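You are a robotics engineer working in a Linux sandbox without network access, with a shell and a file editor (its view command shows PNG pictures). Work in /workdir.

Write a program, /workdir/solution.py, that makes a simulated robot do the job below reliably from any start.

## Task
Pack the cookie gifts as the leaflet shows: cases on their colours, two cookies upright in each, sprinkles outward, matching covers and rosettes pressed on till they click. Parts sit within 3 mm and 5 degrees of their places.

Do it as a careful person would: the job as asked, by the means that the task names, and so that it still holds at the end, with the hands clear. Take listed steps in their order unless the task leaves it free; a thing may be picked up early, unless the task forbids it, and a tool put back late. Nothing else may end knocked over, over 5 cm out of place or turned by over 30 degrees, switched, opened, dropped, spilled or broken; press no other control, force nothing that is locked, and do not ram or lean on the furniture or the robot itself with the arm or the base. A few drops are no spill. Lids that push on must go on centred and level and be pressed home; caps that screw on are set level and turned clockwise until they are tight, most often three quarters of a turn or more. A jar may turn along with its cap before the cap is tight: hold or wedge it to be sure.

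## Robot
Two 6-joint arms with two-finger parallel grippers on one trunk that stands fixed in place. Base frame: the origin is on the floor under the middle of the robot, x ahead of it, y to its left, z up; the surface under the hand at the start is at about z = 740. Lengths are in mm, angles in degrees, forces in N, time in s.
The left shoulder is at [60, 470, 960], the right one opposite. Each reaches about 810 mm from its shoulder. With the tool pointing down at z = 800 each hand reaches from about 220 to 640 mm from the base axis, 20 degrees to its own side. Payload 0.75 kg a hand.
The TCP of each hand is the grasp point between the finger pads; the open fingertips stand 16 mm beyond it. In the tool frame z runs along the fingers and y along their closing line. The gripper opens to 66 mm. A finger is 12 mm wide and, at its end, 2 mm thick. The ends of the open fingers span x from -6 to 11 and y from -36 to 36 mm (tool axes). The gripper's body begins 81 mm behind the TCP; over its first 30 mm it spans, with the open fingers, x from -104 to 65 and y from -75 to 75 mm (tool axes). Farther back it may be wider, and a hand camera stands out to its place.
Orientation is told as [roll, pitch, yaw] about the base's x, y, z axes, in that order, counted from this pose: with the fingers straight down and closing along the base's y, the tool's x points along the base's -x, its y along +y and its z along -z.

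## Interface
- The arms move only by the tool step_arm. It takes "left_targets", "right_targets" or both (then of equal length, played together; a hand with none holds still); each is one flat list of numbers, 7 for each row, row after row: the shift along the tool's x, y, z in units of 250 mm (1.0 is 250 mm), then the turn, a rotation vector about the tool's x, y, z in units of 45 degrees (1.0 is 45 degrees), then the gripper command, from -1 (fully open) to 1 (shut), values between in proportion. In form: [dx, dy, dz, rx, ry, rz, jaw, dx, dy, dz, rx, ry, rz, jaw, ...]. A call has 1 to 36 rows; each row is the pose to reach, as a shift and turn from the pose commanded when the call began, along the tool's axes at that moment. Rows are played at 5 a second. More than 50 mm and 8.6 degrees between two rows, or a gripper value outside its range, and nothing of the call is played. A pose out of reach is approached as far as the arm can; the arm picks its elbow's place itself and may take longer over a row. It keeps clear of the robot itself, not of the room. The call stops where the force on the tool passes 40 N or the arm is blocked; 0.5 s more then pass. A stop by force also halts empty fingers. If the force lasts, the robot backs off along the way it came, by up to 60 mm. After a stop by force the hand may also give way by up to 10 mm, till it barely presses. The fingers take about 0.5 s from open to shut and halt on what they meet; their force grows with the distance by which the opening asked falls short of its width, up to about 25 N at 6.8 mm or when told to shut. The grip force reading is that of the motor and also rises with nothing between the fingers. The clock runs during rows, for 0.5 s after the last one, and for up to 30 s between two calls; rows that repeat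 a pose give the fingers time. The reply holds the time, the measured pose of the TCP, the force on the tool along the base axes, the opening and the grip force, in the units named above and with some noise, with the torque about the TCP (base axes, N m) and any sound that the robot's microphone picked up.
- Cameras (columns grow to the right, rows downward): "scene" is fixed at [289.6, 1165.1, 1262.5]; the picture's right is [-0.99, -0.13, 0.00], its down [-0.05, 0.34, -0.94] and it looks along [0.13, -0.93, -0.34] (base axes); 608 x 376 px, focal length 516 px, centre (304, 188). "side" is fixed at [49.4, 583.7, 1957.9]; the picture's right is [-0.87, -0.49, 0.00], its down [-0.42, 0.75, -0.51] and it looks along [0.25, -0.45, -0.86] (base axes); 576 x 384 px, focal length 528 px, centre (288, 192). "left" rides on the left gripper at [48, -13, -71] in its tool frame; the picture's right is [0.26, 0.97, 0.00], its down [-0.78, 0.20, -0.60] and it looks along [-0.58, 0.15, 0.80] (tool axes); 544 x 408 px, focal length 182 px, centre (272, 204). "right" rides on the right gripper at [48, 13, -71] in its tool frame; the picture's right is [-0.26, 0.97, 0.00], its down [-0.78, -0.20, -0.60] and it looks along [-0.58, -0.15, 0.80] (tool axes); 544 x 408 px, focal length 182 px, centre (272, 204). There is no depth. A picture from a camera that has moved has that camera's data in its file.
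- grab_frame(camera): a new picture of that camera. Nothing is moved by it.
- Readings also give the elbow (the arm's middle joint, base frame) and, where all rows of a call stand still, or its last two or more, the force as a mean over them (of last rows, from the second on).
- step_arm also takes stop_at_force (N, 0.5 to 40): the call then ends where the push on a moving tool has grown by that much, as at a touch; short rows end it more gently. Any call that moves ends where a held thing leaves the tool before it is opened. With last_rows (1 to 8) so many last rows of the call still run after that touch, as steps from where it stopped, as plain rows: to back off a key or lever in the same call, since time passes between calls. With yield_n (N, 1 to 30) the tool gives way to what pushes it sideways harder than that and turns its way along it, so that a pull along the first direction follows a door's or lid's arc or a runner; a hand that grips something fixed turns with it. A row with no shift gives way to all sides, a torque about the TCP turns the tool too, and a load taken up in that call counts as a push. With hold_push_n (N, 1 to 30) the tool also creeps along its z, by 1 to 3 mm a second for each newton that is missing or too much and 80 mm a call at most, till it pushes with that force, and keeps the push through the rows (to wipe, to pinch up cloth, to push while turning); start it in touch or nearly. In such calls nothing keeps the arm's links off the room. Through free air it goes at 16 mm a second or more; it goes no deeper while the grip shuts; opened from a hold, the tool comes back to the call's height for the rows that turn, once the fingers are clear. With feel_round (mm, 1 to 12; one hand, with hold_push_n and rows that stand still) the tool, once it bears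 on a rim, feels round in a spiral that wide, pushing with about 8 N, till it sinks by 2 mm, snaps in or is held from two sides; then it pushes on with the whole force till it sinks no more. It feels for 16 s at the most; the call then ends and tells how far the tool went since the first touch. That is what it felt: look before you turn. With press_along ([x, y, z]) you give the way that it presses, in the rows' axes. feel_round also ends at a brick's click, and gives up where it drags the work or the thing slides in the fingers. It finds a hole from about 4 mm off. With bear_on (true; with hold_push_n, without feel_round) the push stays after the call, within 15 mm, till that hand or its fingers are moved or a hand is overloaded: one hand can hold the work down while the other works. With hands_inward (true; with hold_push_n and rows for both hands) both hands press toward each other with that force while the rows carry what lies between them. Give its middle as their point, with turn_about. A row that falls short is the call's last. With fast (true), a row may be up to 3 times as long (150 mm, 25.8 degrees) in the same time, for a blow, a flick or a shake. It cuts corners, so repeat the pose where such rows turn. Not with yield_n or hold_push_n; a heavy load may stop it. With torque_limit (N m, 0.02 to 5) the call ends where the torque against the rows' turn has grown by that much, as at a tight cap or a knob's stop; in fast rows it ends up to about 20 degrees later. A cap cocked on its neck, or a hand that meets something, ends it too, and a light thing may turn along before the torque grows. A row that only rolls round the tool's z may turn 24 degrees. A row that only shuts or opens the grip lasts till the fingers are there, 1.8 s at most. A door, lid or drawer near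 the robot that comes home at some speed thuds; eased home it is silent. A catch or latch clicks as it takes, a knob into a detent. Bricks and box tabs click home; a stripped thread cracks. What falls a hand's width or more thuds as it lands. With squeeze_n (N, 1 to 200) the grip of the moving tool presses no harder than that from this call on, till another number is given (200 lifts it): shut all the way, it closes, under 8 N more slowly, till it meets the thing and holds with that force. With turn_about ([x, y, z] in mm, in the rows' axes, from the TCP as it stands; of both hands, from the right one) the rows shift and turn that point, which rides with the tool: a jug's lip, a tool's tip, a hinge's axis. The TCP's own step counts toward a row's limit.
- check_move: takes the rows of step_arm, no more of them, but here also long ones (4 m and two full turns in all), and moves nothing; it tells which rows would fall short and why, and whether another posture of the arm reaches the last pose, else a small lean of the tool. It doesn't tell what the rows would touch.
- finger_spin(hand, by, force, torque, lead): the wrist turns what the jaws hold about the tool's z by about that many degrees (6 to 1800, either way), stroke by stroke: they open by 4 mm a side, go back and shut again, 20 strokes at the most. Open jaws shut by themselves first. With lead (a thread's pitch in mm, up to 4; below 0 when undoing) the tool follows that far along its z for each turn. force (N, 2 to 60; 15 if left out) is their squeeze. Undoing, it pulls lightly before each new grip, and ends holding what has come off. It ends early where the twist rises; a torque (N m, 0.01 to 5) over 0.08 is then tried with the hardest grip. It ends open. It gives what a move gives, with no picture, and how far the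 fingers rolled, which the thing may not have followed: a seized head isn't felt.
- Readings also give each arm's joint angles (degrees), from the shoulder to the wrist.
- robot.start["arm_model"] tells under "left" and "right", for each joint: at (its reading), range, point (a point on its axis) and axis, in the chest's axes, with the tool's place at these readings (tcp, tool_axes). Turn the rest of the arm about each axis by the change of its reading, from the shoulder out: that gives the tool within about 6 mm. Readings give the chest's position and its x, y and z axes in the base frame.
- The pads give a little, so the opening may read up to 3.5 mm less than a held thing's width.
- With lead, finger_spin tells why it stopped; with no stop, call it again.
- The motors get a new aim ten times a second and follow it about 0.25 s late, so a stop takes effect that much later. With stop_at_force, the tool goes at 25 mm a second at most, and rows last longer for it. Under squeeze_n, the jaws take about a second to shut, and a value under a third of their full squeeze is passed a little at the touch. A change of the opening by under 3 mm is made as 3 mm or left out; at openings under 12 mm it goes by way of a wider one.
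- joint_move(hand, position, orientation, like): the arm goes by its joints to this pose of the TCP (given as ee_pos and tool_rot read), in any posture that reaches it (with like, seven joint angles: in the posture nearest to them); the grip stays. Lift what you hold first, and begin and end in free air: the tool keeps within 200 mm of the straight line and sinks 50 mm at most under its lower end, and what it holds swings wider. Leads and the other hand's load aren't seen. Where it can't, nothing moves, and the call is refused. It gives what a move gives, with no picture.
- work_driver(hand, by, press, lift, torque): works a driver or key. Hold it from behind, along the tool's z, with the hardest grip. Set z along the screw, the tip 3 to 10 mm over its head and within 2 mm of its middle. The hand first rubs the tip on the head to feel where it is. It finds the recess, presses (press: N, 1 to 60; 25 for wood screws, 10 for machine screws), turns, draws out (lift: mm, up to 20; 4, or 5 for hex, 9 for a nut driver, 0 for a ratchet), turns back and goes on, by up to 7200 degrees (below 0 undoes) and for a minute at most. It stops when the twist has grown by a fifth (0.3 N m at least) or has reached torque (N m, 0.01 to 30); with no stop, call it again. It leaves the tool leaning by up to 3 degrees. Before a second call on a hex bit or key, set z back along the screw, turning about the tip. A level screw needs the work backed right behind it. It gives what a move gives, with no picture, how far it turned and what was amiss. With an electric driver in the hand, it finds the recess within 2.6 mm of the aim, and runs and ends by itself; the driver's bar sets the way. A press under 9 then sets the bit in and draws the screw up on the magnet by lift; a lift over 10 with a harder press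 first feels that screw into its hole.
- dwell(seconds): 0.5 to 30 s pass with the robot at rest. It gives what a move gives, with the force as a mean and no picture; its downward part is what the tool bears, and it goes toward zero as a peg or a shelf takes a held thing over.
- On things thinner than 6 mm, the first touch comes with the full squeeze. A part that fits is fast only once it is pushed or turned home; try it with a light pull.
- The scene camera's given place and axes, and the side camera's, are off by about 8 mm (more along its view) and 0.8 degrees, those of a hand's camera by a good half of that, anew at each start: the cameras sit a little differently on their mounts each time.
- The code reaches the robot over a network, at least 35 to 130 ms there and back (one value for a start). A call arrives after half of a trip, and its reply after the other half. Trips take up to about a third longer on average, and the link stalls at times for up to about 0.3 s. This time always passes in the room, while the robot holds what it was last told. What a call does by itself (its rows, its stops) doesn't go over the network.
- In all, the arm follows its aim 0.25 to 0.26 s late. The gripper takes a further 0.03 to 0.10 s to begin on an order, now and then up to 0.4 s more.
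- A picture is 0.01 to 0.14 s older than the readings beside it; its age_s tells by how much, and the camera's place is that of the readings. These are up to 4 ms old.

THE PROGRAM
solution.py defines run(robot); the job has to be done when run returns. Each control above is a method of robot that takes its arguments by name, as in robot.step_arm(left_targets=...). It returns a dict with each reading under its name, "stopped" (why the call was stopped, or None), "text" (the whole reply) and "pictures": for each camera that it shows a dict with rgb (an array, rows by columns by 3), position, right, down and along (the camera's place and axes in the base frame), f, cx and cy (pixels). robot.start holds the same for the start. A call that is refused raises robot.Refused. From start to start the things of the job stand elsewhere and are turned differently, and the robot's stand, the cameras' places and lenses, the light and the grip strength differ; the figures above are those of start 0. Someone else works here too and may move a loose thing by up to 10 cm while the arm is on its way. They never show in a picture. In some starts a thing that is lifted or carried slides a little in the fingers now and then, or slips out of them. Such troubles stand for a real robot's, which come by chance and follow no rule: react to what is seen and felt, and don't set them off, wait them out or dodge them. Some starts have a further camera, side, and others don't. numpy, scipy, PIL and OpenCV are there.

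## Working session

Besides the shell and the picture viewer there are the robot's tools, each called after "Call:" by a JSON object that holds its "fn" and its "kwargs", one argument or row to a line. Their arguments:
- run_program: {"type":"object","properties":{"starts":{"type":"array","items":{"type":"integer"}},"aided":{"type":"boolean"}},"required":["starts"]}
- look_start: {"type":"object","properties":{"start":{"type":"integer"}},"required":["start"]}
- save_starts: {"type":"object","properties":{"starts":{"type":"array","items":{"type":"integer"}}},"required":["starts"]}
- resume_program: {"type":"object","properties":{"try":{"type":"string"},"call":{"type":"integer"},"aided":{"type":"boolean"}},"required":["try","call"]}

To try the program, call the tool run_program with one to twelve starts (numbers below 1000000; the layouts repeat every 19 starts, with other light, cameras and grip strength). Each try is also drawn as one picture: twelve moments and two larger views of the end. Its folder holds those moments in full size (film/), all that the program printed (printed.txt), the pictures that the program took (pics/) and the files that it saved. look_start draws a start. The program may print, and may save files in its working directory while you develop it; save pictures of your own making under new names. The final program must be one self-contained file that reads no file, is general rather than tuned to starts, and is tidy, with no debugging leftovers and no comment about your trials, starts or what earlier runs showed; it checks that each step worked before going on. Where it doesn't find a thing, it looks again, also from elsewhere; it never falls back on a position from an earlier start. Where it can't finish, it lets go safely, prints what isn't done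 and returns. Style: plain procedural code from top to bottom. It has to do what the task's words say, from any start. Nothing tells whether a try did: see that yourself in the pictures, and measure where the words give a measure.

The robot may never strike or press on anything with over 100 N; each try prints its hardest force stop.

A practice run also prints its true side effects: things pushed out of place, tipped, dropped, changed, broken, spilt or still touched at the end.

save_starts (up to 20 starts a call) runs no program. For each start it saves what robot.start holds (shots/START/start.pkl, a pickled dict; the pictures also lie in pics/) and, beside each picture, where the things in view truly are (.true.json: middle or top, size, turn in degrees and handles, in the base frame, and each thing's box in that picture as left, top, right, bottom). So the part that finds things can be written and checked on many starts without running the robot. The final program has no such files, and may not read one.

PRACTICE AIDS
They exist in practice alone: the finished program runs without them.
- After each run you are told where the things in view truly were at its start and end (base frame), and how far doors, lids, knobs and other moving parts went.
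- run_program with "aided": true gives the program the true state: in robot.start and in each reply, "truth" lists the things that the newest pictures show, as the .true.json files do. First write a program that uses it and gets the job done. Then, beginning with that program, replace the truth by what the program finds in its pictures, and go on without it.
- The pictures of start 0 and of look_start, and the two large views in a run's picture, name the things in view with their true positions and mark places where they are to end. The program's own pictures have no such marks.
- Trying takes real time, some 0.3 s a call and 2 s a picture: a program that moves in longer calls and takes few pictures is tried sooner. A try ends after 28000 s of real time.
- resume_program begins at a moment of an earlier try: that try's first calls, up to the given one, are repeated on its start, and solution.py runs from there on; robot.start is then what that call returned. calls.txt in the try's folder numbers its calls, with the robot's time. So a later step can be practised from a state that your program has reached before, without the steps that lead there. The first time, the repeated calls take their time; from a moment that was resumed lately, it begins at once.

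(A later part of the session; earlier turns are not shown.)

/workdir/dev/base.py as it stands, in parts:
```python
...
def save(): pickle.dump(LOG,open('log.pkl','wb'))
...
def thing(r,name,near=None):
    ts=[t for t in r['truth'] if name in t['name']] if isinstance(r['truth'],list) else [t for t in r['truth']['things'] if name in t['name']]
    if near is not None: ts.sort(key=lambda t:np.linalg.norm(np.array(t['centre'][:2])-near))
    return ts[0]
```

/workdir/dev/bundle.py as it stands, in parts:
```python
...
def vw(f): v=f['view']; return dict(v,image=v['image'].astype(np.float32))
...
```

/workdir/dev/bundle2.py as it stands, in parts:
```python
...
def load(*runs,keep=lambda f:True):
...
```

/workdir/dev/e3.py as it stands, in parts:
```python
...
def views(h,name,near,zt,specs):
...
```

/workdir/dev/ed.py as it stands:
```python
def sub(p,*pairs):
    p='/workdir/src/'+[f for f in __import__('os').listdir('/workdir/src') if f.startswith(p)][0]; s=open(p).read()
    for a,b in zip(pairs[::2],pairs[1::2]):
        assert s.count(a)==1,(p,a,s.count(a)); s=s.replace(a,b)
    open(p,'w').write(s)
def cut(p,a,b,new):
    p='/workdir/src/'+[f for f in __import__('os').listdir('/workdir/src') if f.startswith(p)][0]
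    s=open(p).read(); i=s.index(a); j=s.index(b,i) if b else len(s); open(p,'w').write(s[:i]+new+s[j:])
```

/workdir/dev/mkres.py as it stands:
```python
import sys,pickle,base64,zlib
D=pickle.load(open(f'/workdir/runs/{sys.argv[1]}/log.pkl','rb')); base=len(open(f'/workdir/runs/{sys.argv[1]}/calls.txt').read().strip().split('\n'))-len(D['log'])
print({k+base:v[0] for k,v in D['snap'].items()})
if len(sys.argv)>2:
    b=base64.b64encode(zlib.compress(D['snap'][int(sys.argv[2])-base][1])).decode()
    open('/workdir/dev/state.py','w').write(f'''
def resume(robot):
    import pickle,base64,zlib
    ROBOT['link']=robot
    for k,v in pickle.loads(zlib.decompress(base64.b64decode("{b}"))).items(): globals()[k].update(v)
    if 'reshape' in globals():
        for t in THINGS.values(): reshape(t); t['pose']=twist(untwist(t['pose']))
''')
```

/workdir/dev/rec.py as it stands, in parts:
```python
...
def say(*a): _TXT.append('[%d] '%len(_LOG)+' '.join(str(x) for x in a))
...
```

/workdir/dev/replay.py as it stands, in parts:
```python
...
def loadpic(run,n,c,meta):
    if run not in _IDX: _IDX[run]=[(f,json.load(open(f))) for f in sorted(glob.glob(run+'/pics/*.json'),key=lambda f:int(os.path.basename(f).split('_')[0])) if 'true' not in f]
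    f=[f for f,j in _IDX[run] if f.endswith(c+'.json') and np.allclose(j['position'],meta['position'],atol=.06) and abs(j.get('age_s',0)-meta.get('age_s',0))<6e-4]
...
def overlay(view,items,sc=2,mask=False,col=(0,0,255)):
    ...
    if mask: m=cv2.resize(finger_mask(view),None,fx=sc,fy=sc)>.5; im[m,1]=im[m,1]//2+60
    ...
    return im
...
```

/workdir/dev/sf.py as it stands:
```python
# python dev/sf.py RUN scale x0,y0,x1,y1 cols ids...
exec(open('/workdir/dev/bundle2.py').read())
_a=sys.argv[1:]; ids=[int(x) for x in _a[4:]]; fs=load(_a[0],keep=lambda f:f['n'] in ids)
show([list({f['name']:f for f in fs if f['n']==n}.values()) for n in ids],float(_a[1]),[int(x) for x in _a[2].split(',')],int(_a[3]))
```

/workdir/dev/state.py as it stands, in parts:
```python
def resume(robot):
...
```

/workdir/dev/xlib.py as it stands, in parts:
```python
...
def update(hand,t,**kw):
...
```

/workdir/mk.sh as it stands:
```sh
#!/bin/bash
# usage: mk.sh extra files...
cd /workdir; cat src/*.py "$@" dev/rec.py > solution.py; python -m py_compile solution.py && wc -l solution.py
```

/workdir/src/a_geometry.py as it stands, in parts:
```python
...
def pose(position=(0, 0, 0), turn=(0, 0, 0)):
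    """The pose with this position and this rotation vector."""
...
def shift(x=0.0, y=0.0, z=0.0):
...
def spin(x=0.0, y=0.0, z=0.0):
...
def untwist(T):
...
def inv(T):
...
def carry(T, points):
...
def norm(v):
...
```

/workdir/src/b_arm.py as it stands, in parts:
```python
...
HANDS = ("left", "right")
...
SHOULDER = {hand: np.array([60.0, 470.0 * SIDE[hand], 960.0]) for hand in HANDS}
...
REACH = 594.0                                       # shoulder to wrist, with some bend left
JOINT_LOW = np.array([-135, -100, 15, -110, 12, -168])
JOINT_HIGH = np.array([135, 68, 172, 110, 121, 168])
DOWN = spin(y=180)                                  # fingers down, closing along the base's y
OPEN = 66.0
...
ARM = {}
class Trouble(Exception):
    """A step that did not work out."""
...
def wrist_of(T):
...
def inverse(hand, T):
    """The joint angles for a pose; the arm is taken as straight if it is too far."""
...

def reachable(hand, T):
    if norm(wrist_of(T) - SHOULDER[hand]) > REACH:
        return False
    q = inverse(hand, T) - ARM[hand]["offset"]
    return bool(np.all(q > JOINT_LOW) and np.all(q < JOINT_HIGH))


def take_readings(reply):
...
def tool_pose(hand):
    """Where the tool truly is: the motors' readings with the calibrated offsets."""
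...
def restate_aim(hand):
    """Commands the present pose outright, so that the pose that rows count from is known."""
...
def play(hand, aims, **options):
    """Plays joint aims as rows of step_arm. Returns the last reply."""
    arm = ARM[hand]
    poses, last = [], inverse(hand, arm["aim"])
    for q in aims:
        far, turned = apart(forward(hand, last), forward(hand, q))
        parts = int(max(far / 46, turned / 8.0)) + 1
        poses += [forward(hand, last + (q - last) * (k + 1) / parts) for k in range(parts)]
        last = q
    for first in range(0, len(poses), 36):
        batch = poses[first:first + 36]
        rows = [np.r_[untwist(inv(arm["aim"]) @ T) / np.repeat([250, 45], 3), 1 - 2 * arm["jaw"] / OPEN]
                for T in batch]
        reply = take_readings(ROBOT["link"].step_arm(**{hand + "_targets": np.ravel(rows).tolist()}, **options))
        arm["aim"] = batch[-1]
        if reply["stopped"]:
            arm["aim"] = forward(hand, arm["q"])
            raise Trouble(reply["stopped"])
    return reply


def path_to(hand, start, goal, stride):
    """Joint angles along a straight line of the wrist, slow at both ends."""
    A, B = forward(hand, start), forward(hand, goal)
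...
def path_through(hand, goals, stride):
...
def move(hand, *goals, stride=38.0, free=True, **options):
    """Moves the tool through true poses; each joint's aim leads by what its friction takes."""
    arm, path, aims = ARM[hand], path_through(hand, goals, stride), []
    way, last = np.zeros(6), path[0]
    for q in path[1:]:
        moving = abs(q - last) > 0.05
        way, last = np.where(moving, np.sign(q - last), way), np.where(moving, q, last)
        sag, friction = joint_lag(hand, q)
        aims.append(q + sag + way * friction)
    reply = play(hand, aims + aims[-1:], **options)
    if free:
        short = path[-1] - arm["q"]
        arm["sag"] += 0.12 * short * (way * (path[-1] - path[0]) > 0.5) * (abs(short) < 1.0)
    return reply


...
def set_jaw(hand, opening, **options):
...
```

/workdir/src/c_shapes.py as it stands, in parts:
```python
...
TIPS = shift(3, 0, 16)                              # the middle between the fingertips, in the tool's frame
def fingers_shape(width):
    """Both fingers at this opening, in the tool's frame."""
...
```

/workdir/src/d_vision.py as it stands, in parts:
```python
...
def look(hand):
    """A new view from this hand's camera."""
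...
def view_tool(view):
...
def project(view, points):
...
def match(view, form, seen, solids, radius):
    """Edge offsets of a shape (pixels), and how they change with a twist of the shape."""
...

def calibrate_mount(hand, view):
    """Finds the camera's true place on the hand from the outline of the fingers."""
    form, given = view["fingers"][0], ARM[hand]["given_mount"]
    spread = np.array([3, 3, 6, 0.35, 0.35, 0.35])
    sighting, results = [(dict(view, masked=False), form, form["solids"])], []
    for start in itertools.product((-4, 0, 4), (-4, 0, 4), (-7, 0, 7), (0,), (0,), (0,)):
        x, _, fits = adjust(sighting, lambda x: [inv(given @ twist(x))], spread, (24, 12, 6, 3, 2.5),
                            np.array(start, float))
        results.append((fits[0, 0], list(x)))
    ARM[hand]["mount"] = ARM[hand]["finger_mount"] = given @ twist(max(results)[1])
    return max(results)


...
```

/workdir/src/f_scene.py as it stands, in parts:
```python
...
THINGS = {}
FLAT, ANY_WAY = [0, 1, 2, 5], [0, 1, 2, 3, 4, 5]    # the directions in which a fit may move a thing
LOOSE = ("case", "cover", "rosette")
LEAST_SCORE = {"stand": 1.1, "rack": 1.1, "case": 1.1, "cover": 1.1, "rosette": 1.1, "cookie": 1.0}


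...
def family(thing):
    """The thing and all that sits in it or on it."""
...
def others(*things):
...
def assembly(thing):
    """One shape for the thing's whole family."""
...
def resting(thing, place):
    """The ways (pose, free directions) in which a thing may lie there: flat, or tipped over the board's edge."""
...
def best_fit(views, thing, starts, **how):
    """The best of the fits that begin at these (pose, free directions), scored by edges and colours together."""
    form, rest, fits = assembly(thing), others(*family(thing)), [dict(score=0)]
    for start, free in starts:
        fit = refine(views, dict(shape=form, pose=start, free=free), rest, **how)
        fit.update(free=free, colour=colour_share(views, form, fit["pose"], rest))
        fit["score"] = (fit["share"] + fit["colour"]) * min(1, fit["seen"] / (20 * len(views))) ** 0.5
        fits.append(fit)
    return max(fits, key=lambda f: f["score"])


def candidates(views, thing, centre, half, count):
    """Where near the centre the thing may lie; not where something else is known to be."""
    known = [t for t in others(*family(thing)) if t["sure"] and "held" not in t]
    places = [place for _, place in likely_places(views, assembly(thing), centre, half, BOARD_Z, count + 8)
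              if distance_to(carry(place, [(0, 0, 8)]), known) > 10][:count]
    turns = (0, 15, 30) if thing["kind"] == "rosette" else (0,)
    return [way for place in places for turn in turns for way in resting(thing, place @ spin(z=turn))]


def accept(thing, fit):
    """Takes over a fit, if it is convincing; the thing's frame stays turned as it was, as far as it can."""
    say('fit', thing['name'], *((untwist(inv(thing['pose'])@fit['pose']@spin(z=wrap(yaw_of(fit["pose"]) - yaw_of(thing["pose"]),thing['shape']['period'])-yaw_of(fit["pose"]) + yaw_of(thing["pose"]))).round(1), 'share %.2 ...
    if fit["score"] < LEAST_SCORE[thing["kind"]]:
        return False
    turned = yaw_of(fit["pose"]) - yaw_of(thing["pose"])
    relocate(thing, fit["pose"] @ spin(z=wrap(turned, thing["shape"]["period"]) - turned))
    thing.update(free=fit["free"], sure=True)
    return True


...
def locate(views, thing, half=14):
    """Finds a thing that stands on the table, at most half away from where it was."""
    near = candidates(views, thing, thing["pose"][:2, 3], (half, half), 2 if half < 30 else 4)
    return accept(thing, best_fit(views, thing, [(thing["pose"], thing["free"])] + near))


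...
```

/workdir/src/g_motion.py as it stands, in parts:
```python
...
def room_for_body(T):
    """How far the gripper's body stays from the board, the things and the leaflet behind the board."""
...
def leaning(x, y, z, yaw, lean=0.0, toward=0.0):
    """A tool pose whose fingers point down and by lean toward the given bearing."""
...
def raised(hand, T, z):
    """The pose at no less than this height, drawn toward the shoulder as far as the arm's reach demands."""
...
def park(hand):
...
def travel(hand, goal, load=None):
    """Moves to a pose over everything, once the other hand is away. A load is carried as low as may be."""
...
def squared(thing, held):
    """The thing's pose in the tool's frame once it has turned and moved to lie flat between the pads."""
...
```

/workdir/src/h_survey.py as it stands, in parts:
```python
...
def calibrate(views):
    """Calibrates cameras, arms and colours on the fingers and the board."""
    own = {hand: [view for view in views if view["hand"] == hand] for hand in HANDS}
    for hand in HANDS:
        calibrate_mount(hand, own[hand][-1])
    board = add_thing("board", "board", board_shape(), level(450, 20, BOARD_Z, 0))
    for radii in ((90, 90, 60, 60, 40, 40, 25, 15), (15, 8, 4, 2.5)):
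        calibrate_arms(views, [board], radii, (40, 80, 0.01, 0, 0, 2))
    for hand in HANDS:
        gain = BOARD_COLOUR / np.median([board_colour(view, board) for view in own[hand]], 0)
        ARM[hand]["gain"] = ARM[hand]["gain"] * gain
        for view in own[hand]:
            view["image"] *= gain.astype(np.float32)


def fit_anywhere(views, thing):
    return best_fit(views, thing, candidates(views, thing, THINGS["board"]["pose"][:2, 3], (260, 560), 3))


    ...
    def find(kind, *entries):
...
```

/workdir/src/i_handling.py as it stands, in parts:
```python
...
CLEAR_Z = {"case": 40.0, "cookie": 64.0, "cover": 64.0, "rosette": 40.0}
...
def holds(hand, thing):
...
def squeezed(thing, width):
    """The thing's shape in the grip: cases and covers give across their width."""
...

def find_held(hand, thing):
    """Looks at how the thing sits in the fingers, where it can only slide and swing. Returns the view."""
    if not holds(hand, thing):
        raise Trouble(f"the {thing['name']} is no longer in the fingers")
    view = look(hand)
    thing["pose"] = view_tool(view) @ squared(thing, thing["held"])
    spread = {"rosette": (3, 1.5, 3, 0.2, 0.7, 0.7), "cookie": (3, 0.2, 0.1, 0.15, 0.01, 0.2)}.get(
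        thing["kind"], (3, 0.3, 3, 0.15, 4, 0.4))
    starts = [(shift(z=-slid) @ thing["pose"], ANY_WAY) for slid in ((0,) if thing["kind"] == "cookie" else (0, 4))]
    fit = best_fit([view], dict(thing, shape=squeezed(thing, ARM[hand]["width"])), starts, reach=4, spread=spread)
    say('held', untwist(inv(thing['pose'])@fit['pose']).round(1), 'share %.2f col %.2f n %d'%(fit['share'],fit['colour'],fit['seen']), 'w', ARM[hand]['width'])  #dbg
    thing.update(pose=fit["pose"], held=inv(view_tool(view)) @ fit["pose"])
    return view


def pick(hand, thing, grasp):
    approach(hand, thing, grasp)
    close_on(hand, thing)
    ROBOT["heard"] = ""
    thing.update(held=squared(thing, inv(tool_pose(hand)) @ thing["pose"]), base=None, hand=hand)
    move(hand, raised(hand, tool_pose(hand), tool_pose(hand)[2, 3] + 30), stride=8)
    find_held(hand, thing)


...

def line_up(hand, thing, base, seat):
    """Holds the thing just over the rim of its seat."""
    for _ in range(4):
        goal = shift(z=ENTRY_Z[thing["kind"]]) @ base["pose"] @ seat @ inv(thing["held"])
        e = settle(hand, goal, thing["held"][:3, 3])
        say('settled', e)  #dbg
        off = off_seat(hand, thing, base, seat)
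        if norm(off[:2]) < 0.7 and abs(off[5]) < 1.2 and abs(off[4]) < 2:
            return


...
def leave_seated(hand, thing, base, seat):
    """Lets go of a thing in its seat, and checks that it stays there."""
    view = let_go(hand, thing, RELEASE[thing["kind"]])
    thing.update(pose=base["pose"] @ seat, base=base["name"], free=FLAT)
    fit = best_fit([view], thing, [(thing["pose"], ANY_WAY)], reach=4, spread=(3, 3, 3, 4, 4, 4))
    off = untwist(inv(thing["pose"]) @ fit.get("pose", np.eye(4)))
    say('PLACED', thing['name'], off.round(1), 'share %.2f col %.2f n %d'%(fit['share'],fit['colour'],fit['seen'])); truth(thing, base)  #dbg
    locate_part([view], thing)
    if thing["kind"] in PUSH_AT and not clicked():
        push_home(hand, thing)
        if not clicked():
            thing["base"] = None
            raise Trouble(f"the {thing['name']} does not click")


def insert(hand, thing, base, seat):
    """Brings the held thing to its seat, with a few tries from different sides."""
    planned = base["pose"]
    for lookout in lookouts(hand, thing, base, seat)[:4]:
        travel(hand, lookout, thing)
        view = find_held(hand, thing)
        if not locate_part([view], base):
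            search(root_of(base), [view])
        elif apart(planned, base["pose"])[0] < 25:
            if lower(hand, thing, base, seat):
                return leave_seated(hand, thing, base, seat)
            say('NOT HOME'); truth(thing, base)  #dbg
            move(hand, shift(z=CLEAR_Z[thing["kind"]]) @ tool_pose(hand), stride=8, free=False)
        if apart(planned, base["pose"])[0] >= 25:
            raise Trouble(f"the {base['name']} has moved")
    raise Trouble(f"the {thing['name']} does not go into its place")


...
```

```bash
cd /workdir && python dev/sf.py 023_start22 3 190,70,370,230 3 89 92 95 105 6 11 2>&1 | tail -3; python - <<'E'
import pickle,numpy as np
np.set_printoptions(precision=1,suppress=True,linewidth=200)
D=pickle.load(open('/workdir/runs/023_start22/log.pkl','rb'))
for k in (89,92,95,102,103,105,109,112,117,125,133):
    r=[x[2] for x in D['log'][:k] if 'left_joint angles' in x[2]][-1]
    t=[u for u in D['log'][k-1][2].get('truth',[]) if 'rosette' in u['name'] and (u['centre'][1]>200 or u['tilt']>5)]
    print(k,r['left_joint angles'],r['left_ee_pos'],[(u['centre'],u['yaw'],u['tilt']) for u in t], r['text'][r['text'].find('short')-60:][:150] if 'short' in r['text'] else '')
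E
```

```text
89 [12.3, 22.3, 0.0, 121.7, 82.2, 14.0, 83.2] [493.2, 326.6, 811.8] [([519.0, 296.0, 755.0], -125.0, 0)] 
92 [19.1, 37.3, 0.0, 80.3, 4.7, 63.9, 162.2] [518.1, 295.3, 824.7] [([519.0, 296.0, 755.0], -125.0, 0)] 
95 [19.2, 40.3, 0.0, 80.8, 4.1, 60.4, -175.3] [519.6, 296.9, 796.0] [([519.0, 296.0, 755.0], -125.0, 0)]  row 26 (row 26: joint 6 at its end (1 is at the shoulder); short by 2.0 mm and 4.0 degrees)
right_ee_pos: [252.6, -487.1, 1001.6]
right_tool_rot: [1.
102 [19.2, 42.7, 0.0, 81.6, 2.5, 57.8, -162.7] [518.5, 302.5, 771.9] [([519.0, 296.0, 755.0], -125.0, 0)] 
103 [19.2, 42.7, 0.0, 81.6, 2.4, 57.7, -162.2] [518.9, 302.6, 772.0] [([519.0, 299.0, 760.0], -125.0, 13)] 
105 [19.4, 39.6, 0.0, 80.5, 2.0, 61.8, -157.4] [520.0, 301.6, 803.1] [([520.0, 299.0, 791.0], -121.0, 13)] 
109 [55.9, 55.0, 0.0, 34.8, 3.1, 91.5, 165.9] [373.7, -12.3, 885.4] [([373.0, -19.0, 871.0], 167.0, 13)] 
112 [55.3, 63.4, 0.0, 16.1, 3.1, 100.5, 167.8] [386.9, -20.9, 896.3] [([386.0, -28.0, 881.0], 170.0, 13)]  as far as the arm can: row 1 (row 1: the arm is stretched; short by 32.0 mm and 3.0 degrees)
right_ee_pos: [252.6, -487.1, 1001.6]
right_tool_rot: [1
117 [55.2, 63.8, 0.0, 15.6, 3.6, 105.1, 168.9] [377.8, -8.5, 895.0] [([376.0, -15.0, 880.0], 171.0, 15)] 
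125 [56.7, 47.1, 0.0, 55.6, 1.8, 77.9, 169.2] [357.4, 6.2, 855.0] [([357.0, -1.0, 841.0], 169.0, 14)] 
133 [56.7, 46.9, 0.0, 55.5, 1.7, 78.3, 169.2] [357.2, 6.5, 857.7] [([357.0, 0.0, 843.0], 169.0, 14)] 
```

View /workdir/tmp/a.png

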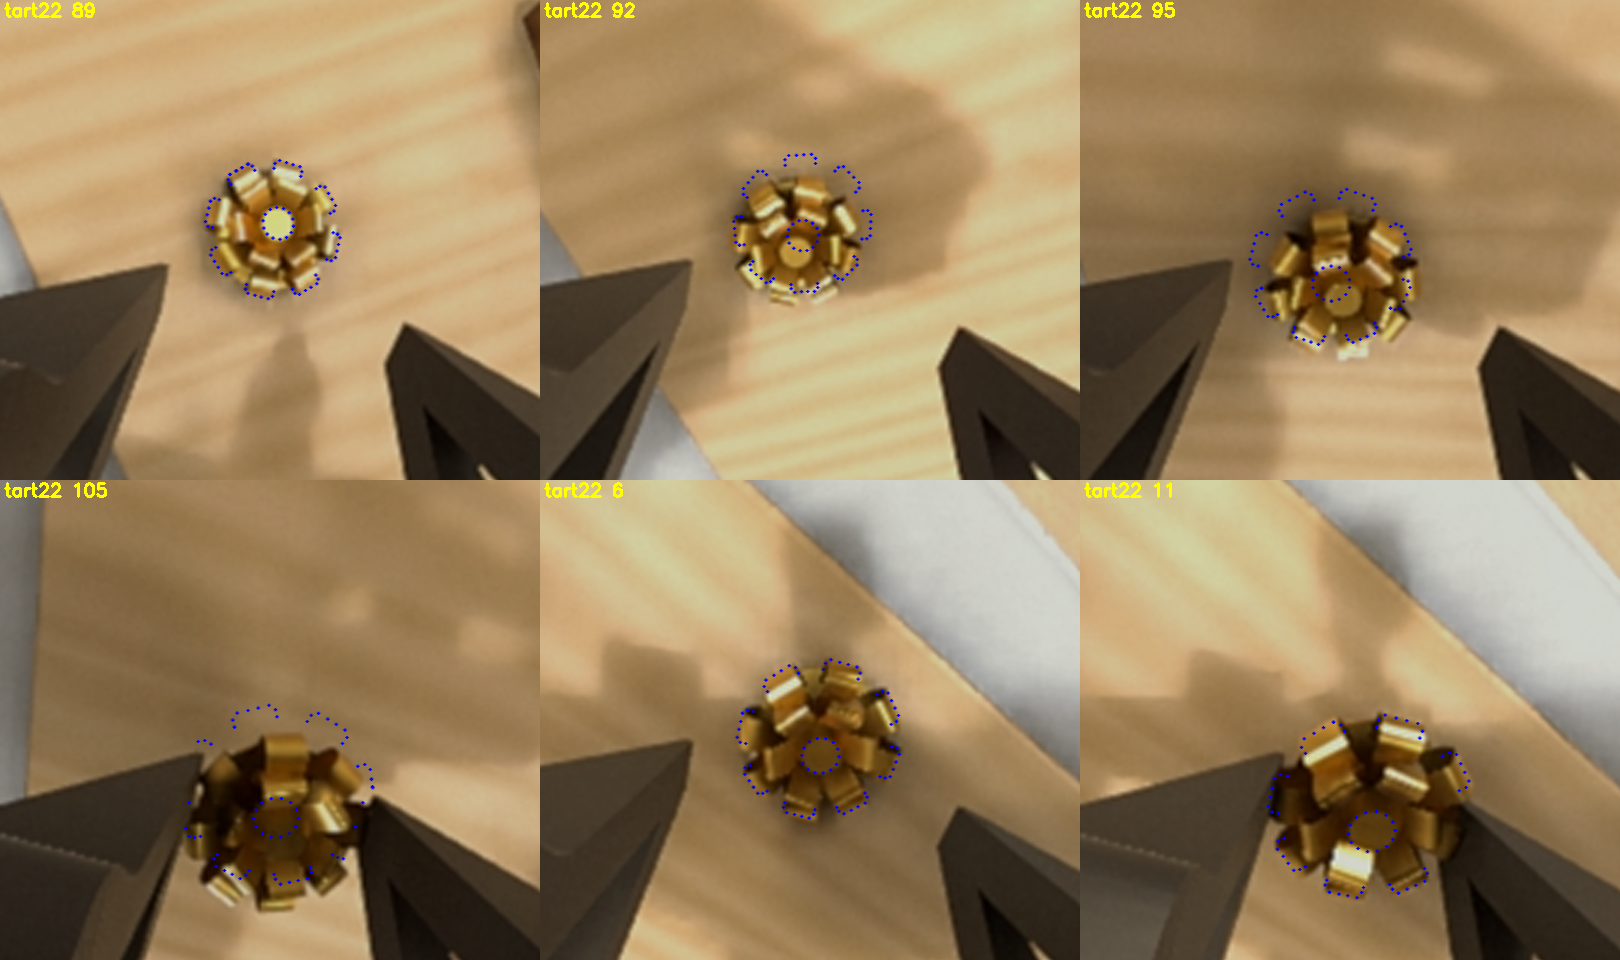

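```bash
cd /workdir && cat > tmp/m1.py <<'E'
exec(open('/workdir/dev/bundle2.py').read())
import pickle
for r in sys.argv[1:]:
    D=pickle.load(open(f'/workdir/runs/{r}/log.pkl','rb')); S=pickle.loads(list(D['snap'].values())[0][1]); A=S['ARM']
    for h in HANDS:
        ys={}
        for f in D['fits']:
            if f['held'] and f['view']['hand']==h and f['kind']=='rosette' and f['score']>1.4: ys.setdefault(f['kind'],[]).append(carry(inv(f['view']['tool'])@f['pose'],(0,0,8)))
        print(r,h,'finger',untwist(inv(A[h]['given_mount'])@A[h]['finger_mount']),'final',untwist(inv(A[h]['finger_mount'])@A[h]['mount']),{k:np.median(v,0).round(1) for k,v in ys.items()})
    if r==sys.argv[1]: print(D['start']['arm_model']['left']['joints'][5] if 'joints' in D['start']['arm_model']['left'] else D['start']['arm_model']['left'])
E
python tmp/m1.py 022_start{22,19,20,21,23,29} | cut -c1-330
```

```text
022_start22 left finger [-4.81  2.16 -3.27  0.07  0.15  0.21] final [-0.23 -0.03 -0.36  0.08 -0.1  -0.02] {'rosette': array([ 2.7,  1.9, 11.8])}
022_start22 right finger [-1.15  1.57 -4.17  0.01 -0.02 -0.22] final [-0.08  0.01  0.02  0.09 -0.    0.02] {}
{'at': [62.22, 27.2, 0.01, 54.87, 0.05, 98.93, 61.93], 'range': [[-175.0, 175.0], [-104.0, 70.0], [0.0, 0.0], [2.0, 178.0], [-175.0, 175.0], [-105.0, 126.0], [-175.0, 175.0]], 'point': [[60.0, 470.0, -48.1], [60.0, 470.0, 0.0], [60.0, 470.0, 0.0], [148.6, 301.8, 239.6], [240.9, 126.6, 267.2], [287.1, 38.9, 281.0], [286.2, 40.5, 
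022_start19 left finger [-1.34  1.26 -2.43 -0.2   0.23 -0.18] final [ 0.12  0.09 -0.09 -0.03 -0.01 -0.05] {'rosette': array([ 3.4,  0.3, 11.9])}
022_start19 right finger [-1.28  1.3  -1.75 -0.1   0.24  0.04] final [-0.01  0.21  0.06  0.01 -0.01  0.01] {}
022_start20 left finger [-2.68  1.86 -4.75 -0.21 -0.17  0.34] final [ 0.11  0.16 -0.24  0.06 -0.02 -0.05] {'rosette': array([ 3. ,  0. , 14.7])}
022_start20 right finger [ 2.51 -2.62  2.83 -0.03  0.11  0.25] final [ 0.11 -0.14 -0.2   0.03  0.03 -0.  ] {}
022_start21 left finger [ -2.2    0.32 -11.09   0.03   0.18  -0.38] final [ 0.01  0.01 -0.07 -0.01  0.   -0.01] {'rosette': array([ 3.6,  0.2, 12.8])}
022_start21 right finger [-2.75  6.12  3.37 -0.18  0.1   0.  ] final [ 0.05  0.3  -0.16  0.19  0.12  0.08] {}
022_start23 left finger [-0.12  1.07 -5.36 -0.07 -0.    0.03] final [ 0.1  -0.01  0.11  0.   -0.1  -0.09] {'rosette': array([ 3.1, -0.1, 13.3])}
022_start23 right finger [ 2.51 -4.73 -0.03  0.01  0.09 -0.28] final [ 0.09  0.16 -0.04  0.16 -0.01 -0.04] {}
022_start29 left finger [ 2.76 -2.61  2.41  0.15  0.11 -0.34] final [ 0.04  0.07  0.13  0.12  0.01 -0.01] {'rosette': array([ 2.6, -0.1, 13.5])}
022_start29 right finger [-0.32 -0.45  3.35 -0.36  0.09 -0.24] final [-0.2   0.31 -0.1  -0.02 -0.07  0.  ] {}
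```

```bash
cd /workdir && cat > tmp/m2.py <<'E'
exec(open('/workdir/dev/bundle2.py').read())
r=sys.argv[1]; run='/workdir/runs/'+r
D=pickle.load(open(run+'/log.pkl','rb')); A=pickle.loads(list(D['snap'].values())[0][1])['ARM']; h=sys.argv[2]
ARM.update(A); o=[]
g=[(k,x) for k,x in enumerate(D['log']) if x[0]=='grab_frame' and x[1]['camera']==h]
def width(k): return [x[2][h+'_width'] for x in D['log'][:k] if h+'_width' in x[2]][-1]
sel=[g[5]]+[next((k,x) for k,x in g if abs(width(k)-w)<1.5) for w in (20,)]
for k,x in sel:
    p=loadpic(run,0,h,x[2]['pictures'][h]); v=dict(hand=h,image=(p['rgb']*A[h]['gain']).astype(np.float32),focal=p['f'],centre=np.array([p['cx'],p['cy']])-.5,fingers=fingers_shape(width(k)),masked=False)
    form=v['fingers'][0]; seen=inv(A[h]['mount'])
    off,J=match(v,form,seen,form['solids'],2.5); print(width(k),np.mean(abs(off)<1),len(off))
    o.append(overlay(v,[(form,seen,form['solids'])],2)[240:])
Image.fromarray(np.vstack(o)).save('/workdir/tmp/a.png')
E
python tmp/m2.py 022_start22 left
```

```text
66.0 0.48660714285714285 224
20.0 0.1875 224
```

View /workdir/tmp/a.png

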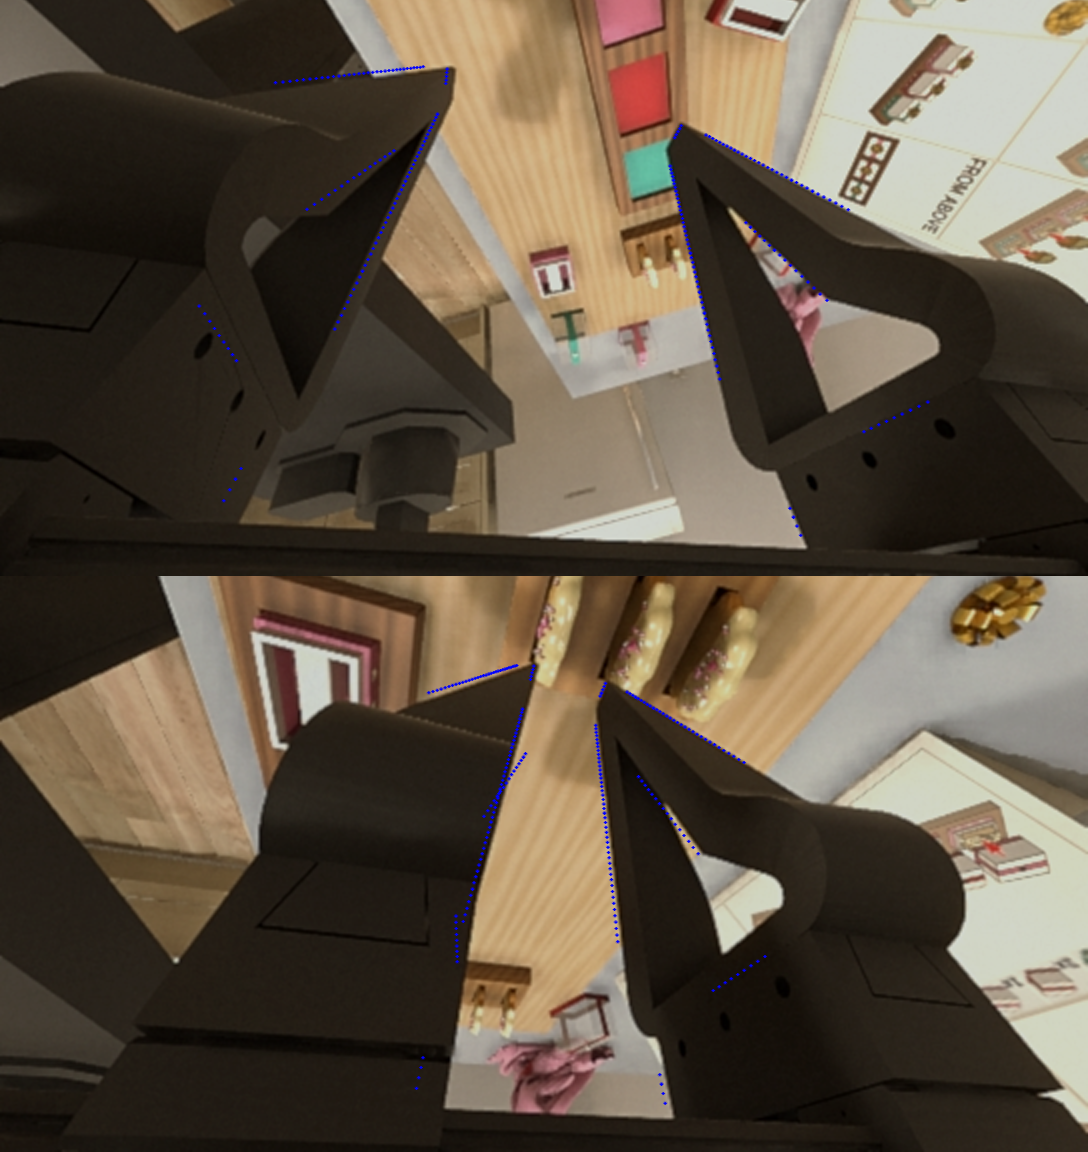

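```bash
cd /workdir && cat > tmp/m3.py <<'E'
exec(open('/workdir/dev/bundle2.py').read())
for r in sys.argv[1:]:
    run='/workdir/runs/'+r
    D=pickle.load(open(run+'/log.pkl','rb')); A=pickle.loads(list(D['snap'].values())[0][1])['ARM']; ARM.update(A)
    for h in HANDS:
        g=[x for x in D['log'] if x[0]=='grab_frame' and x[1]['camera']==h][:6]
        P=[loadpic(run,0,h,x[2]['pictures'][h]) for x in g]; p=P[0]; ims=np.array([q['rgb'] for q in P],np.float32); o=[]
        for im in (ims[-1],ims.mean(0),ims.max(0)):
            v=dict(hand=h,image=im,focal=p['f'],centre=np.array([p['cx'],p['cy']])-.5,fingers=fingers_shape(66.0))
            n,x=calibrate_mount(h,v); o.append('%d %s'%(n,np.round(x[:3],1)))
        print(r[-2:],h[0],' | '.join(o))
E
python tmp/m3.py 022_start{22,19,20,21,23,24,29,30} 015_start{8,11}
```

```text
22 l 154 [-4.8  2.2 -3.3] | 199 [-6.3  2.3 -8.3] | 199 [-6.3  2.4 -8.3]
22 r 164 [-1.1  1.6 -4.2] | 203 [-1.2  1.6 -4.1] | 203 [-1.2  1.6 -4.1]
19 l 185 [-1.3  1.3 -2.4] | 202 [-1.4  1.3 -2.4] | 203 [-1.4  1.4 -2.4]
19 r 177 [-1.3  1.3 -1.8] | 204 [-0.9  1.3 -1.7] | 203 [-0.9  1.3 -1.7]
20 l 181 [-2.7  1.9 -4.7] | 201 [-2.6  1.9 -4.7] | 201 [-2.6  2.  -4.7]
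20 r 171 [ 2.5 -2.6  2.8] | 197 [ 2.8 -2.5  2.9] | 198 [ 2.9 -2.5  2.9]
21 l 181 [ -2.2   0.3 -11.1] | 199 [ -2.    0.4 -11.1] | 199 [ -1.9   0.4 -11. ]
21 r 153 [-2.8  6.1  3.4] | 209 [-2.8  6.3  3.4] | 208 [-2.8  6.3  3.5]
23 l 164 [-0.1  1.  -5.4] | 202 [ 0.2  1.2 -5.4] | 202 [ 0.1  1.2 -5.4]
23 r 182 [ 2.5 -4.8 -0.1] | 203 [ 2.6 -4.8 -0. ] | 197 [ 2.5 -4.8 -0. ]
24 l 170 [-1.8 -0.  -6.6] | 201 [-1.8  0.  -6.5] | 206 [-1.8 -0.  -6.5]
24 r 170 [-1.9 -1.7  2.5] | 202 [-1.8 -1.7  2.6] | 204 [-1.8 -1.7  2.6]
29 l 173 [ 2.8 -2.6  2.4] | 197 [ 2.6 -2.6  2.4] | 197 [ 2.5 -2.6  2.4]
29 r 182 [-0.3 -0.5  3.4] | 201 [-0.2 -0.3  3.4] | 203 [-0.2 -0.3  3.4]
30 l 195 [ 1.4 -0.3 -2.1] | 209 [ 1.  -0.3 -2.1] | 204 [ 1.  -0.3 -2.1]
30 r 186 [-0.1 -1.8 -3.5] | 201 [-0.1 -1.8 -3.4] | 204 [-0.1 -1.8 -3.4]
t8 l 175 [ 4.4  0.7 -5.6] | 200 [ 4.3  0.8 -5.5] | 202 [ 4.3  0.8 -5.5]
t8 r 183 [-1.1 -2.8 -4.8] | 203 [-1.1 -2.7 -4.7] | 205 [-1.1 -2.7 -4.7]
11 l 167 [-2.  -2.3  6.6] | 191 [-1.9 -2.3  6.7] | 191 [-1.9 -2.2  6.7]
11 r 180 [-0.7  0.3 -3.7] | 202 [-0.6  0.4 -3.6] | 203 [-0.6  0.4 -3.6]
```

```bash
cd /workdir && cat > tmp/q1.py <<'E'
import re,sys,numpy as np,collections
S=collections.defaultdict(list)
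for r in sys.argv[1:]:
    L=open(f'/workdir/runs/{r}/say.txt').read().split('\n'); name=''
    for i,l in enumerate(L):
        m=re.match(r'\[(\d+)\] (\w+) (.*)share ([\d.]+) col ([\d.]+) n (\d+)',l)
        if re.match(r'\[\d+\] (DELIVER|FETCH)',l): name=l
        if not m or int(m[1])<31: continue
        kind=next(k for k in ('rosette','cookie','cover','case','rack','stand') if k in (name if m[2]=='held' else m[3]))
        tag=m[2]
        if tag=='fit' and i+1<len(L) and 'OFF' in L[i+1]: tag='off'
        S[tag,kind].append((float(m[4]),float(m[5]),int(m[6])))
for k,v in sorted(S.items()):
    v=np.array(v); print(k,len(v),'share',np.percentile(v[:,0],[0,2,10,50]).round(2),'col',np.percentile(v[:,1],[0,2,10,50]).round(2),'n',np.percentile(v[:,2],[0,50]))
E
python tmp/q1.py 022_start{19,20,21,23,29}
```

```text
('PLACED', 'case') 15 share [0.69 0.74 0.89 0.95] col [0.51 0.52 0.54 0.74] n [180. 193.]
('PLACED', 'cookie') 30 share [0.51 0.57 0.67 0.74] col [0.36 0.37 0.4  0.65] n [ 78. 158.]
('PLACED', 'cover') 15 share [0.71 0.72 0.75 0.89] col [0.93 0.94 0.97 0.99] n [ 62. 104.]
('PLACED', 'rosette') 15 share [0.78 0.78 0.78 0.84] col [0.72 0.72 0.74 0.88] n [78. 78.]
('fit', 'case') 215 share [0.1  0.53 0.63 0.83] col [0.2  0.39 0.55 0.76] n [ 62. 198.]
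('fit', 'cover') 45 share [0.63 0.66 0.75 0.88] col [0.89 0.9  0.95 0.99] n [ 62. 104.]
('fit', 'rack') 60 share [0.58 0.6  0.65 0.7 ] col [0.42 0.49 0.54 0.74] n [244.  320.5]
('fit', 'rosette') 34 share [0.57 0.62 0.71 0.8 ] col [0.59 0.72 0.81 0.9 ] n [78. 78.]
('fit', 'stand') 47 share [0.59 0.59 0.64 0.89] col [0.47 0.47 0.56 0.93] n [146. 365.]
('held', 'case') 92 share [0.31 0.69 0.8  0.9 ] col [0.28 0.31 0.36 0.56] n [170. 186.]
('held', 'cookie') 132 share [0.25 0.31 0.38 0.54] col [0.18 0.21 0.23 0.36] n [51. 88.]
('held', 'cover') 63 share [0.33 0.52 0.79 0.9 ] col [0.74 0.8  0.84 0.97] n [ 62. 104.]
('held', 'rosette') 51 share [0.57 0.57 0.61 0.74] col [0.67 0.68 0.74 0.86] n [63. 70.]
('off', 'case') 106 share [0.   0.36 0.48 0.68] col [0.19 0.27 0.39 0.61] n [ 17.  137.5]
('off', 'stand') 37 share [0.47 0.48 0.57 0.89] col [0.57 0.59 0.64 0.84] n [ 79. 345.]
```

```bash
cd /workdir && grep -c "short by" /dev/null; python - <<'E'
import pickle
for s in (19,20,21,22,23,29,30):
    D=pickle.load(open(f'/workdir/runs/022_start{s}/log.pkl','rb'))
    print(s,[(k,x[2]['text'][x[2]['text'].find('short by')-45:][:75].replace('\n',' ')) for k,x in enumerate(D['log'],1) if 'short by' in x[2].get('text','')][:3], 'max q6',max(abs(x[2][h+'_joint angles'][6]) for x in D['log'] for h in ('left','right') if h+'_joint angles' in x[2]))
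E
python - <<'E'
exec(open('/workdir/dev/ed.py').read())
sub('b_','''JOINT_LOW = np.array([-135, -100, 15, -110, 12, -168])
JOINT_HIGH = np.array([135, 68, 172, 110, 121, 168])
''','''JOINT_LOW = np.array([-135, -100, 15, -110, 12, -158])
JOINT_HIGH = np.array([135, 68, 172, 110, 121, 158])
JOINT_SPARE = np.array([20, 2, 4, 25, 8, 14])       # what plans leave unused of each joint's range
''','''def reachable(hand, T):
    if norm(wrist_of(T) - SHOULDER[hand]) > REACH:
        return False
    q = inverse(hand, T) - ARM[hand]["offset"]
    return bool(np.all(q > JOINT_LOW) and np.all(q < JOINT_HIGH))
''','''def reachable(hand, T, spare=0):
    if norm(wrist_of(T) - SHOULDER[hand]) > REACH + 11 * spare:
        return False
    q = inverse(hand, T) - ARM[hand]["offset"]
    return bool(np.all(q > JOINT_LOW - spare * JOINT_SPARE) and np.all(q < JOINT_HIGH + spare * JOINT_SPARE))
''','''            raise Trouble(reply["stopped"])
    return reply
''','''            raise Trouble(reply["stopped"])
        if "short by" in reply["text"]:
            say('SHORT', reply['text'][reply['text'].find('short by') - 60:][:100])  #dbg
            restate_aim(hand)
    return reply
''','''    arm, path, aims = ARM[hand], path_through(hand, goals, stride), []
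''','''    if free and not reachable(hand, goals[-1], spare=1):
        raise Trouble("a pose is out of reach")
    arm, path, aims = ARM[hand], path_through(hand, goals, stride), []
''')
sub('d_','''def calibrate_mount(hand, view):
    """Finds the camera's true place on the hand from the outline of the fingers."""
''','''def calibrate_mount(hand, views):
    """Finds the camera's true place on the hand from the fingers, which stand out in the mean of all views."""
    view = dict(views[0], image=np.mean([v["image"] for v in views], 0), masked=False)
''','''[(dict(view, masked=False), form, form["solids"])], []''','''[(view, form, form["solids"])], []''',
'''(-7, 0, 7), (0,)''','''(-12, -4, 4, 12), (0,)''','''    return max(results)
''','''    say('mount', max(results)[0], np.round(max(results)[1], 1))  #dbg
''')
sub('h_','calibrate_mount(hand, own[hand][-1])','calibrate_mount(hand, own[hand])')
sub('f_','''LEAST_SCORE = {"stand": 1.1, "rack": 1.1, "case": 1.1, "cover": 1.1, "rosette": 1.1, "cookie": 1.0}
''','','''    form, rest, fits = assembly(thing), others(*family(thing)), [dict(score=0)]
''','''    form, rest = assembly(thing), others(*family(thing))
    fits = [dict(pose=thing["pose"], free=thing["free"], share=0, colour=0, seen=0, score=0)]
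''','''def candidates(''','''def convincing(fit):
    return fit["score"] > 1.05 and fit["share"] > 0.42


def thorough_fit(views, thing, starts):
    """The best fit; where that is a poor one, fits that begin all round it have their chance as well."""
    fit = best_fit(views, thing, starts)
    if fit["share"] < 0.6:
        ring = [spin(z=way) @ shift(4.5) @ spin(z=-way) for way in range(0, 360, 60)]
        starts = [(fit["pose"] @ step @ spin(z=turn), fit["free"]) for step in ring for turn in start_turns(thing)]
        fit = max(fit, best_fit(views, thing, starts), key=lambda f: f["score"])
    return fit


def start_turns(thing):
    return (0, 15, -15) if thing["kind"] == "rosette" else (0,)


def candidates(''','''    turns = (0, 15, 30) if thing["kind"] == "rosette" else (0,)
    return [way for place in places for turn in turns for way in resting(thing, place @ spin(z=turn))]''',
'''    return [way for place in places for turn in start_turns(thing) for way in resting(thing, place @ spin(z=turn))]''',
"""'' if fit["score"] >= LEAST_SCORE[thing["kind"]] else 'BAD')""","""'' if convincing(fit) else 'BAD')""",
'''    if fit["score"] < LEAST_SCORE[thing["kind"]]:''','''    if not convincing(fit):''',
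'''accept(thing, best_fit(views, thing, [(thing["pose"], thing["free"])] + near))''','''accept(thing, thorough_fit(views, thing, [(thing["pose"], thing["free"])] + near))''')
sub('h_','''    return best_fit(views, thing, candidates(''','''    return thorough_fit(views, thing, candidates(''')
cut('i_','def find_held','def pick','''def find_held(hand, thing):
    """Looks at how the thing sits in the fingers, where it can only slide and swing. Returns the view."""
    if not holds(hand, thing):
        raise Trouble(f"the {thing['name']} is no longer in the fingers")
    view = look(hand)
    place = thing["pose"] = view_tool(view) @ squared(thing, thing["held"])
    model = dict(thing, shape=squeezed(thing, ARM[hand]["width"]))
    spread = {"rosette": (3, 0.6, 3, 0.7, 0.7, 0.7), "cookie": (3, 0.2, 0.1, 0.15, 0.01, 0.2)}.get(
        thing["kind"], (3, 0.3, 3, 0.15, 4, 0.4))
    fit = best_fit([view], model, [(place, ANY_WAY)], reach=4, spread=spread)
    if fit["share"] < 0.65 and thing["kind"] != "cookie":
        grip, across = carry(view_tool(view), TIPS[:3, 3]), view_tool(view)[:3, 1]
        starts = [(pose(grip - (0, 0, slid), swung * across) @ shift(*-grip) @ place, ANY_WAY)
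                  for slid in (0, 4, 8, -4) for swung in (0, -9, 9)]
        fit = max(fit, best_fit([view], model, starts, reach=4, spread=spread), key=lambda f: f["share"])
    say('held', untwist(inv(thing['pose'])@fit['pose']).round(1), 'share %.2f col %.2f n %d'%(fit['share'],fit['colour'],fit['seen']), 'w', ARM[hand]['width'])  #dbg
    thing["doubts"] = thing["doubts"] + 1 if fit["share"] < (0.2 if thing["kind"] == "cookie" else 0.45) else 0
    if not thing["doubts"]:
        thing.update(pose=fit["pose"], held=inv(view_tool(view)) @ fit["pose"])
    return view


''')
sub('i_','''base=None, hand=hand)''','''base=None, hand=hand, doubts=0)''',
'''    """Holds the thing just over the rim of its seat."""
    for _ in range(4):''','''    """Holds the thing just over the rim of its seat. Tells whether that worked."""
    for _ in range(4):''','''        if norm(off[:2]) < 0.7 and abs(off[5]) < 1.2 and abs(off[4]) < 2:
            return
''','''        if thing["doubts"] > 1:
            raise Trouble(f"the {thing['name']} sits askew in the fingers")
        if norm(off[:2]) < 0.7 and abs(off[5]) < 1.2 and abs(off[4]) < 2:
            break
    return norm(off[:2]) < 2.5 and norm(off[3:]) < 4
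''','''    line_up(hand, thing, base, seat)
    goal = shift(''','''    if not line_up(hand, thing, base, seat):
        return False
    goal = shift(''',
'''            move(hand, shift(z=CLEAR_Z[thing["kind"]]) @ tool_pose(hand), stride=8, free=False)''',
'''            clear = (base["pose"] @ seat @ inv(thing["held"]))[2, 3] + CLEAR_Z[thing["kind"]]
            move(hand, raised(hand, tool_pose(hand), clear), stride=8, free=False)''',
'''fit.get("pose", np.eye(4))''','''fit["pose"]''')
E
python dev/mkres.py 022_start24 166
cat > dev/x9.py <<'E'
def run(robot):
    resume(robot); take_readings(robot.start); restate_aim('left'); set_jaw('left',66)
    move('left',raised('left',tool_pose('left'),900))
    def shot(c,yaw,lean,toward,back):
        T=leaning(*c,yaw,lean,toward)@shift(-8,0,-back)
        if not reachable('left',T) or room_for_body(T)<10: print('skip',yaw,lean,toward); return
        travel('left',T); v=look('left'); t=THINGS['cookie 6']; best_fit([v],t,[(t['pose'],FLAT)]); print(len(_LOG),yaw,lean,toward)
    for yaw,lean,toward in ((0,0,0),(60,15,0),(-60,15,0),(-120,20,0),(120,20,0),(0,35,0),(-90,10,-90)): shot((431,209,766),yaw,lean,toward,55)
    for yaw,lean,toward in ((-30,10,0),(150,25,0),(150,35,0),(-160,30,0),(0,20,180)): shot((495,210,790),yaw,lean,toward,50)
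    # the far rack seen from the side
    for h in HANDS: park(h)
E
./mk.sh dev/state.py dev/x9.py
```

```text
0
19 [] max q6 172.4
20 [] max q6 164.7
21 [] max q6 165.0
22 [] max q6 152.8
23 [] max q6 159.0
29 [] max q6 159.4
30 [] max q6 131.0
{30: 0, 116: 1, 142: 2, 166: 3}
1734 solution.py
```

Call:
{"fn": "resume_program", "kwargs": {
  "try": "runs/022_start24",
  "call": 176,
  "aided": true
}}

```text
start 24: the program ran to its end; ended at 315 s after 28 calls; force stops 0; side effects: none; picture: runs/024_start24/film.png
truly, at the start (base frame, mm): gift display stand middle [485.0, -20.0, 758.0], turned -90.0 degrees; pink cookie case middle [582.0, -57.0, 760.0], turned -13.0 degrees; gift cookie middle [459.0, 210.0, 780.0], turned -90.0 degrees; gift cookie middle [459.0, -250.0, 780.0], turned -90.0 degrees; red cookie case middle [349.0, 219.0, 760.0], turned 129.0 degrees; gift cookie middle [495.0, 210.0, 780.0], turned -90.0 degrees; gift cookie middle [495.0, -250.0, 780.0], turned -90.0 degrees; teal cookie case middle [387.0, -47.0, 760.0], turned 38.0 degrees; gift cookie middle [531.0, 210.0, 780.0], turned -90.0 degrees; gift cookie middle [531.0, -250.0, 780.0], turned -90.0 degrees; pink striped cover middle [473.0, -476.0, 770.0], turned 179.0 degrees; gold rosette middle [631.0, 325.0, 755.0], turned 133.0 degrees; red striped cover middle [667.0, -284.0, 770.0], turned -80.0 degrees; gold rosette middle [484.0, 310.0, 755.0], turned -113.0 degrees; teal striped cover middle [306.0, -362.0, 774.0], turned 97.0 degrees; gold rosette middle [645.0, 262.0, 752.0], turned -161.0 degrees
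truly, at the end (base frame, mm): gift display stand middle [352.0, -6.0, 758.0], turned -92.0 degrees; pink cookie case middle [355.0, 85.0, 772.0], turned 88.0 degrees; gift cookie middle [431.0, 209.0, 766.0], turned -90.0 degrees; gift cookie middle [459.0, -250.0, 780.0], turned -90.0 degrees; red cookie case middle [352.0, -5.0, 772.0], turned 88.0 degrees; gift cookie middle [495.0, 210.0, 780.0], turned -90.0 degrees; gift cookie middle [495.0, -250.0, 780.0], turned -90.0 degrees; teal cookie case middle [349.0, -98.0, 772.0], turned 88.0 degrees; gift cookie middle [531.0, 210.0, 780.0], turned -90.0 degrees; gift cookie middle [531.0, -250.0, 780.0], turned -90.0 degrees; pink striped cover middle [473.0, -476.0, 770.0], turned 179.0 degrees; gold rosette middle [631.0, 325.0, 755.0], turned 133.0 degrees; red striped cover middle [667.0, -284.0, 770.0], turned -80.0 degrees; gold rosette middle [484.0, 310.0, 755.0], turned -113.0 degrees; teal striped cover middle [306.0, -362.0, 774.0], turned 97.0 degrees; gold rosette middle [645.0, 262.0, 752.0], turned -161.0 degrees
5 0 0 0
7 60 15 0
9 -60 15 0
11 -120 20 0
skip 120 20 0
13 0 35 0
15 -90 10 -90
17 -30 10 0
20 150 25 0
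22 150 35 0
24 -160 30 0
26 0 20 180
```

```bash
cd /workdir && cat > tmp/k1.py <<'E'
exec(open('/workdir/dev/bundle2.py').read())
fs=load('024_start24'); o=[]
for f in fs:
    v=vw(f); c=(431,209,766) if f['n']<16 else (495,210,785); p=carry(inv(v['camera']),c); x,y=project(v,p); r=36*v['focal']/p[2]
    o.append(np.asarray(Image.fromarray(f['view']['image']).crop((x-r,y-r,x+r,y+r)).resize((330,330),Image.BICUBIC)))
o+=[o[0]*0]*(-len(o)%4); Image.fromarray(np.vstack([np.hstack(o[i:i+4]) for i in range(0,len(o),4)])).save('/workdir/tmp/a.png')
E
python tmp/k1.py
```

```text
(no output)
```

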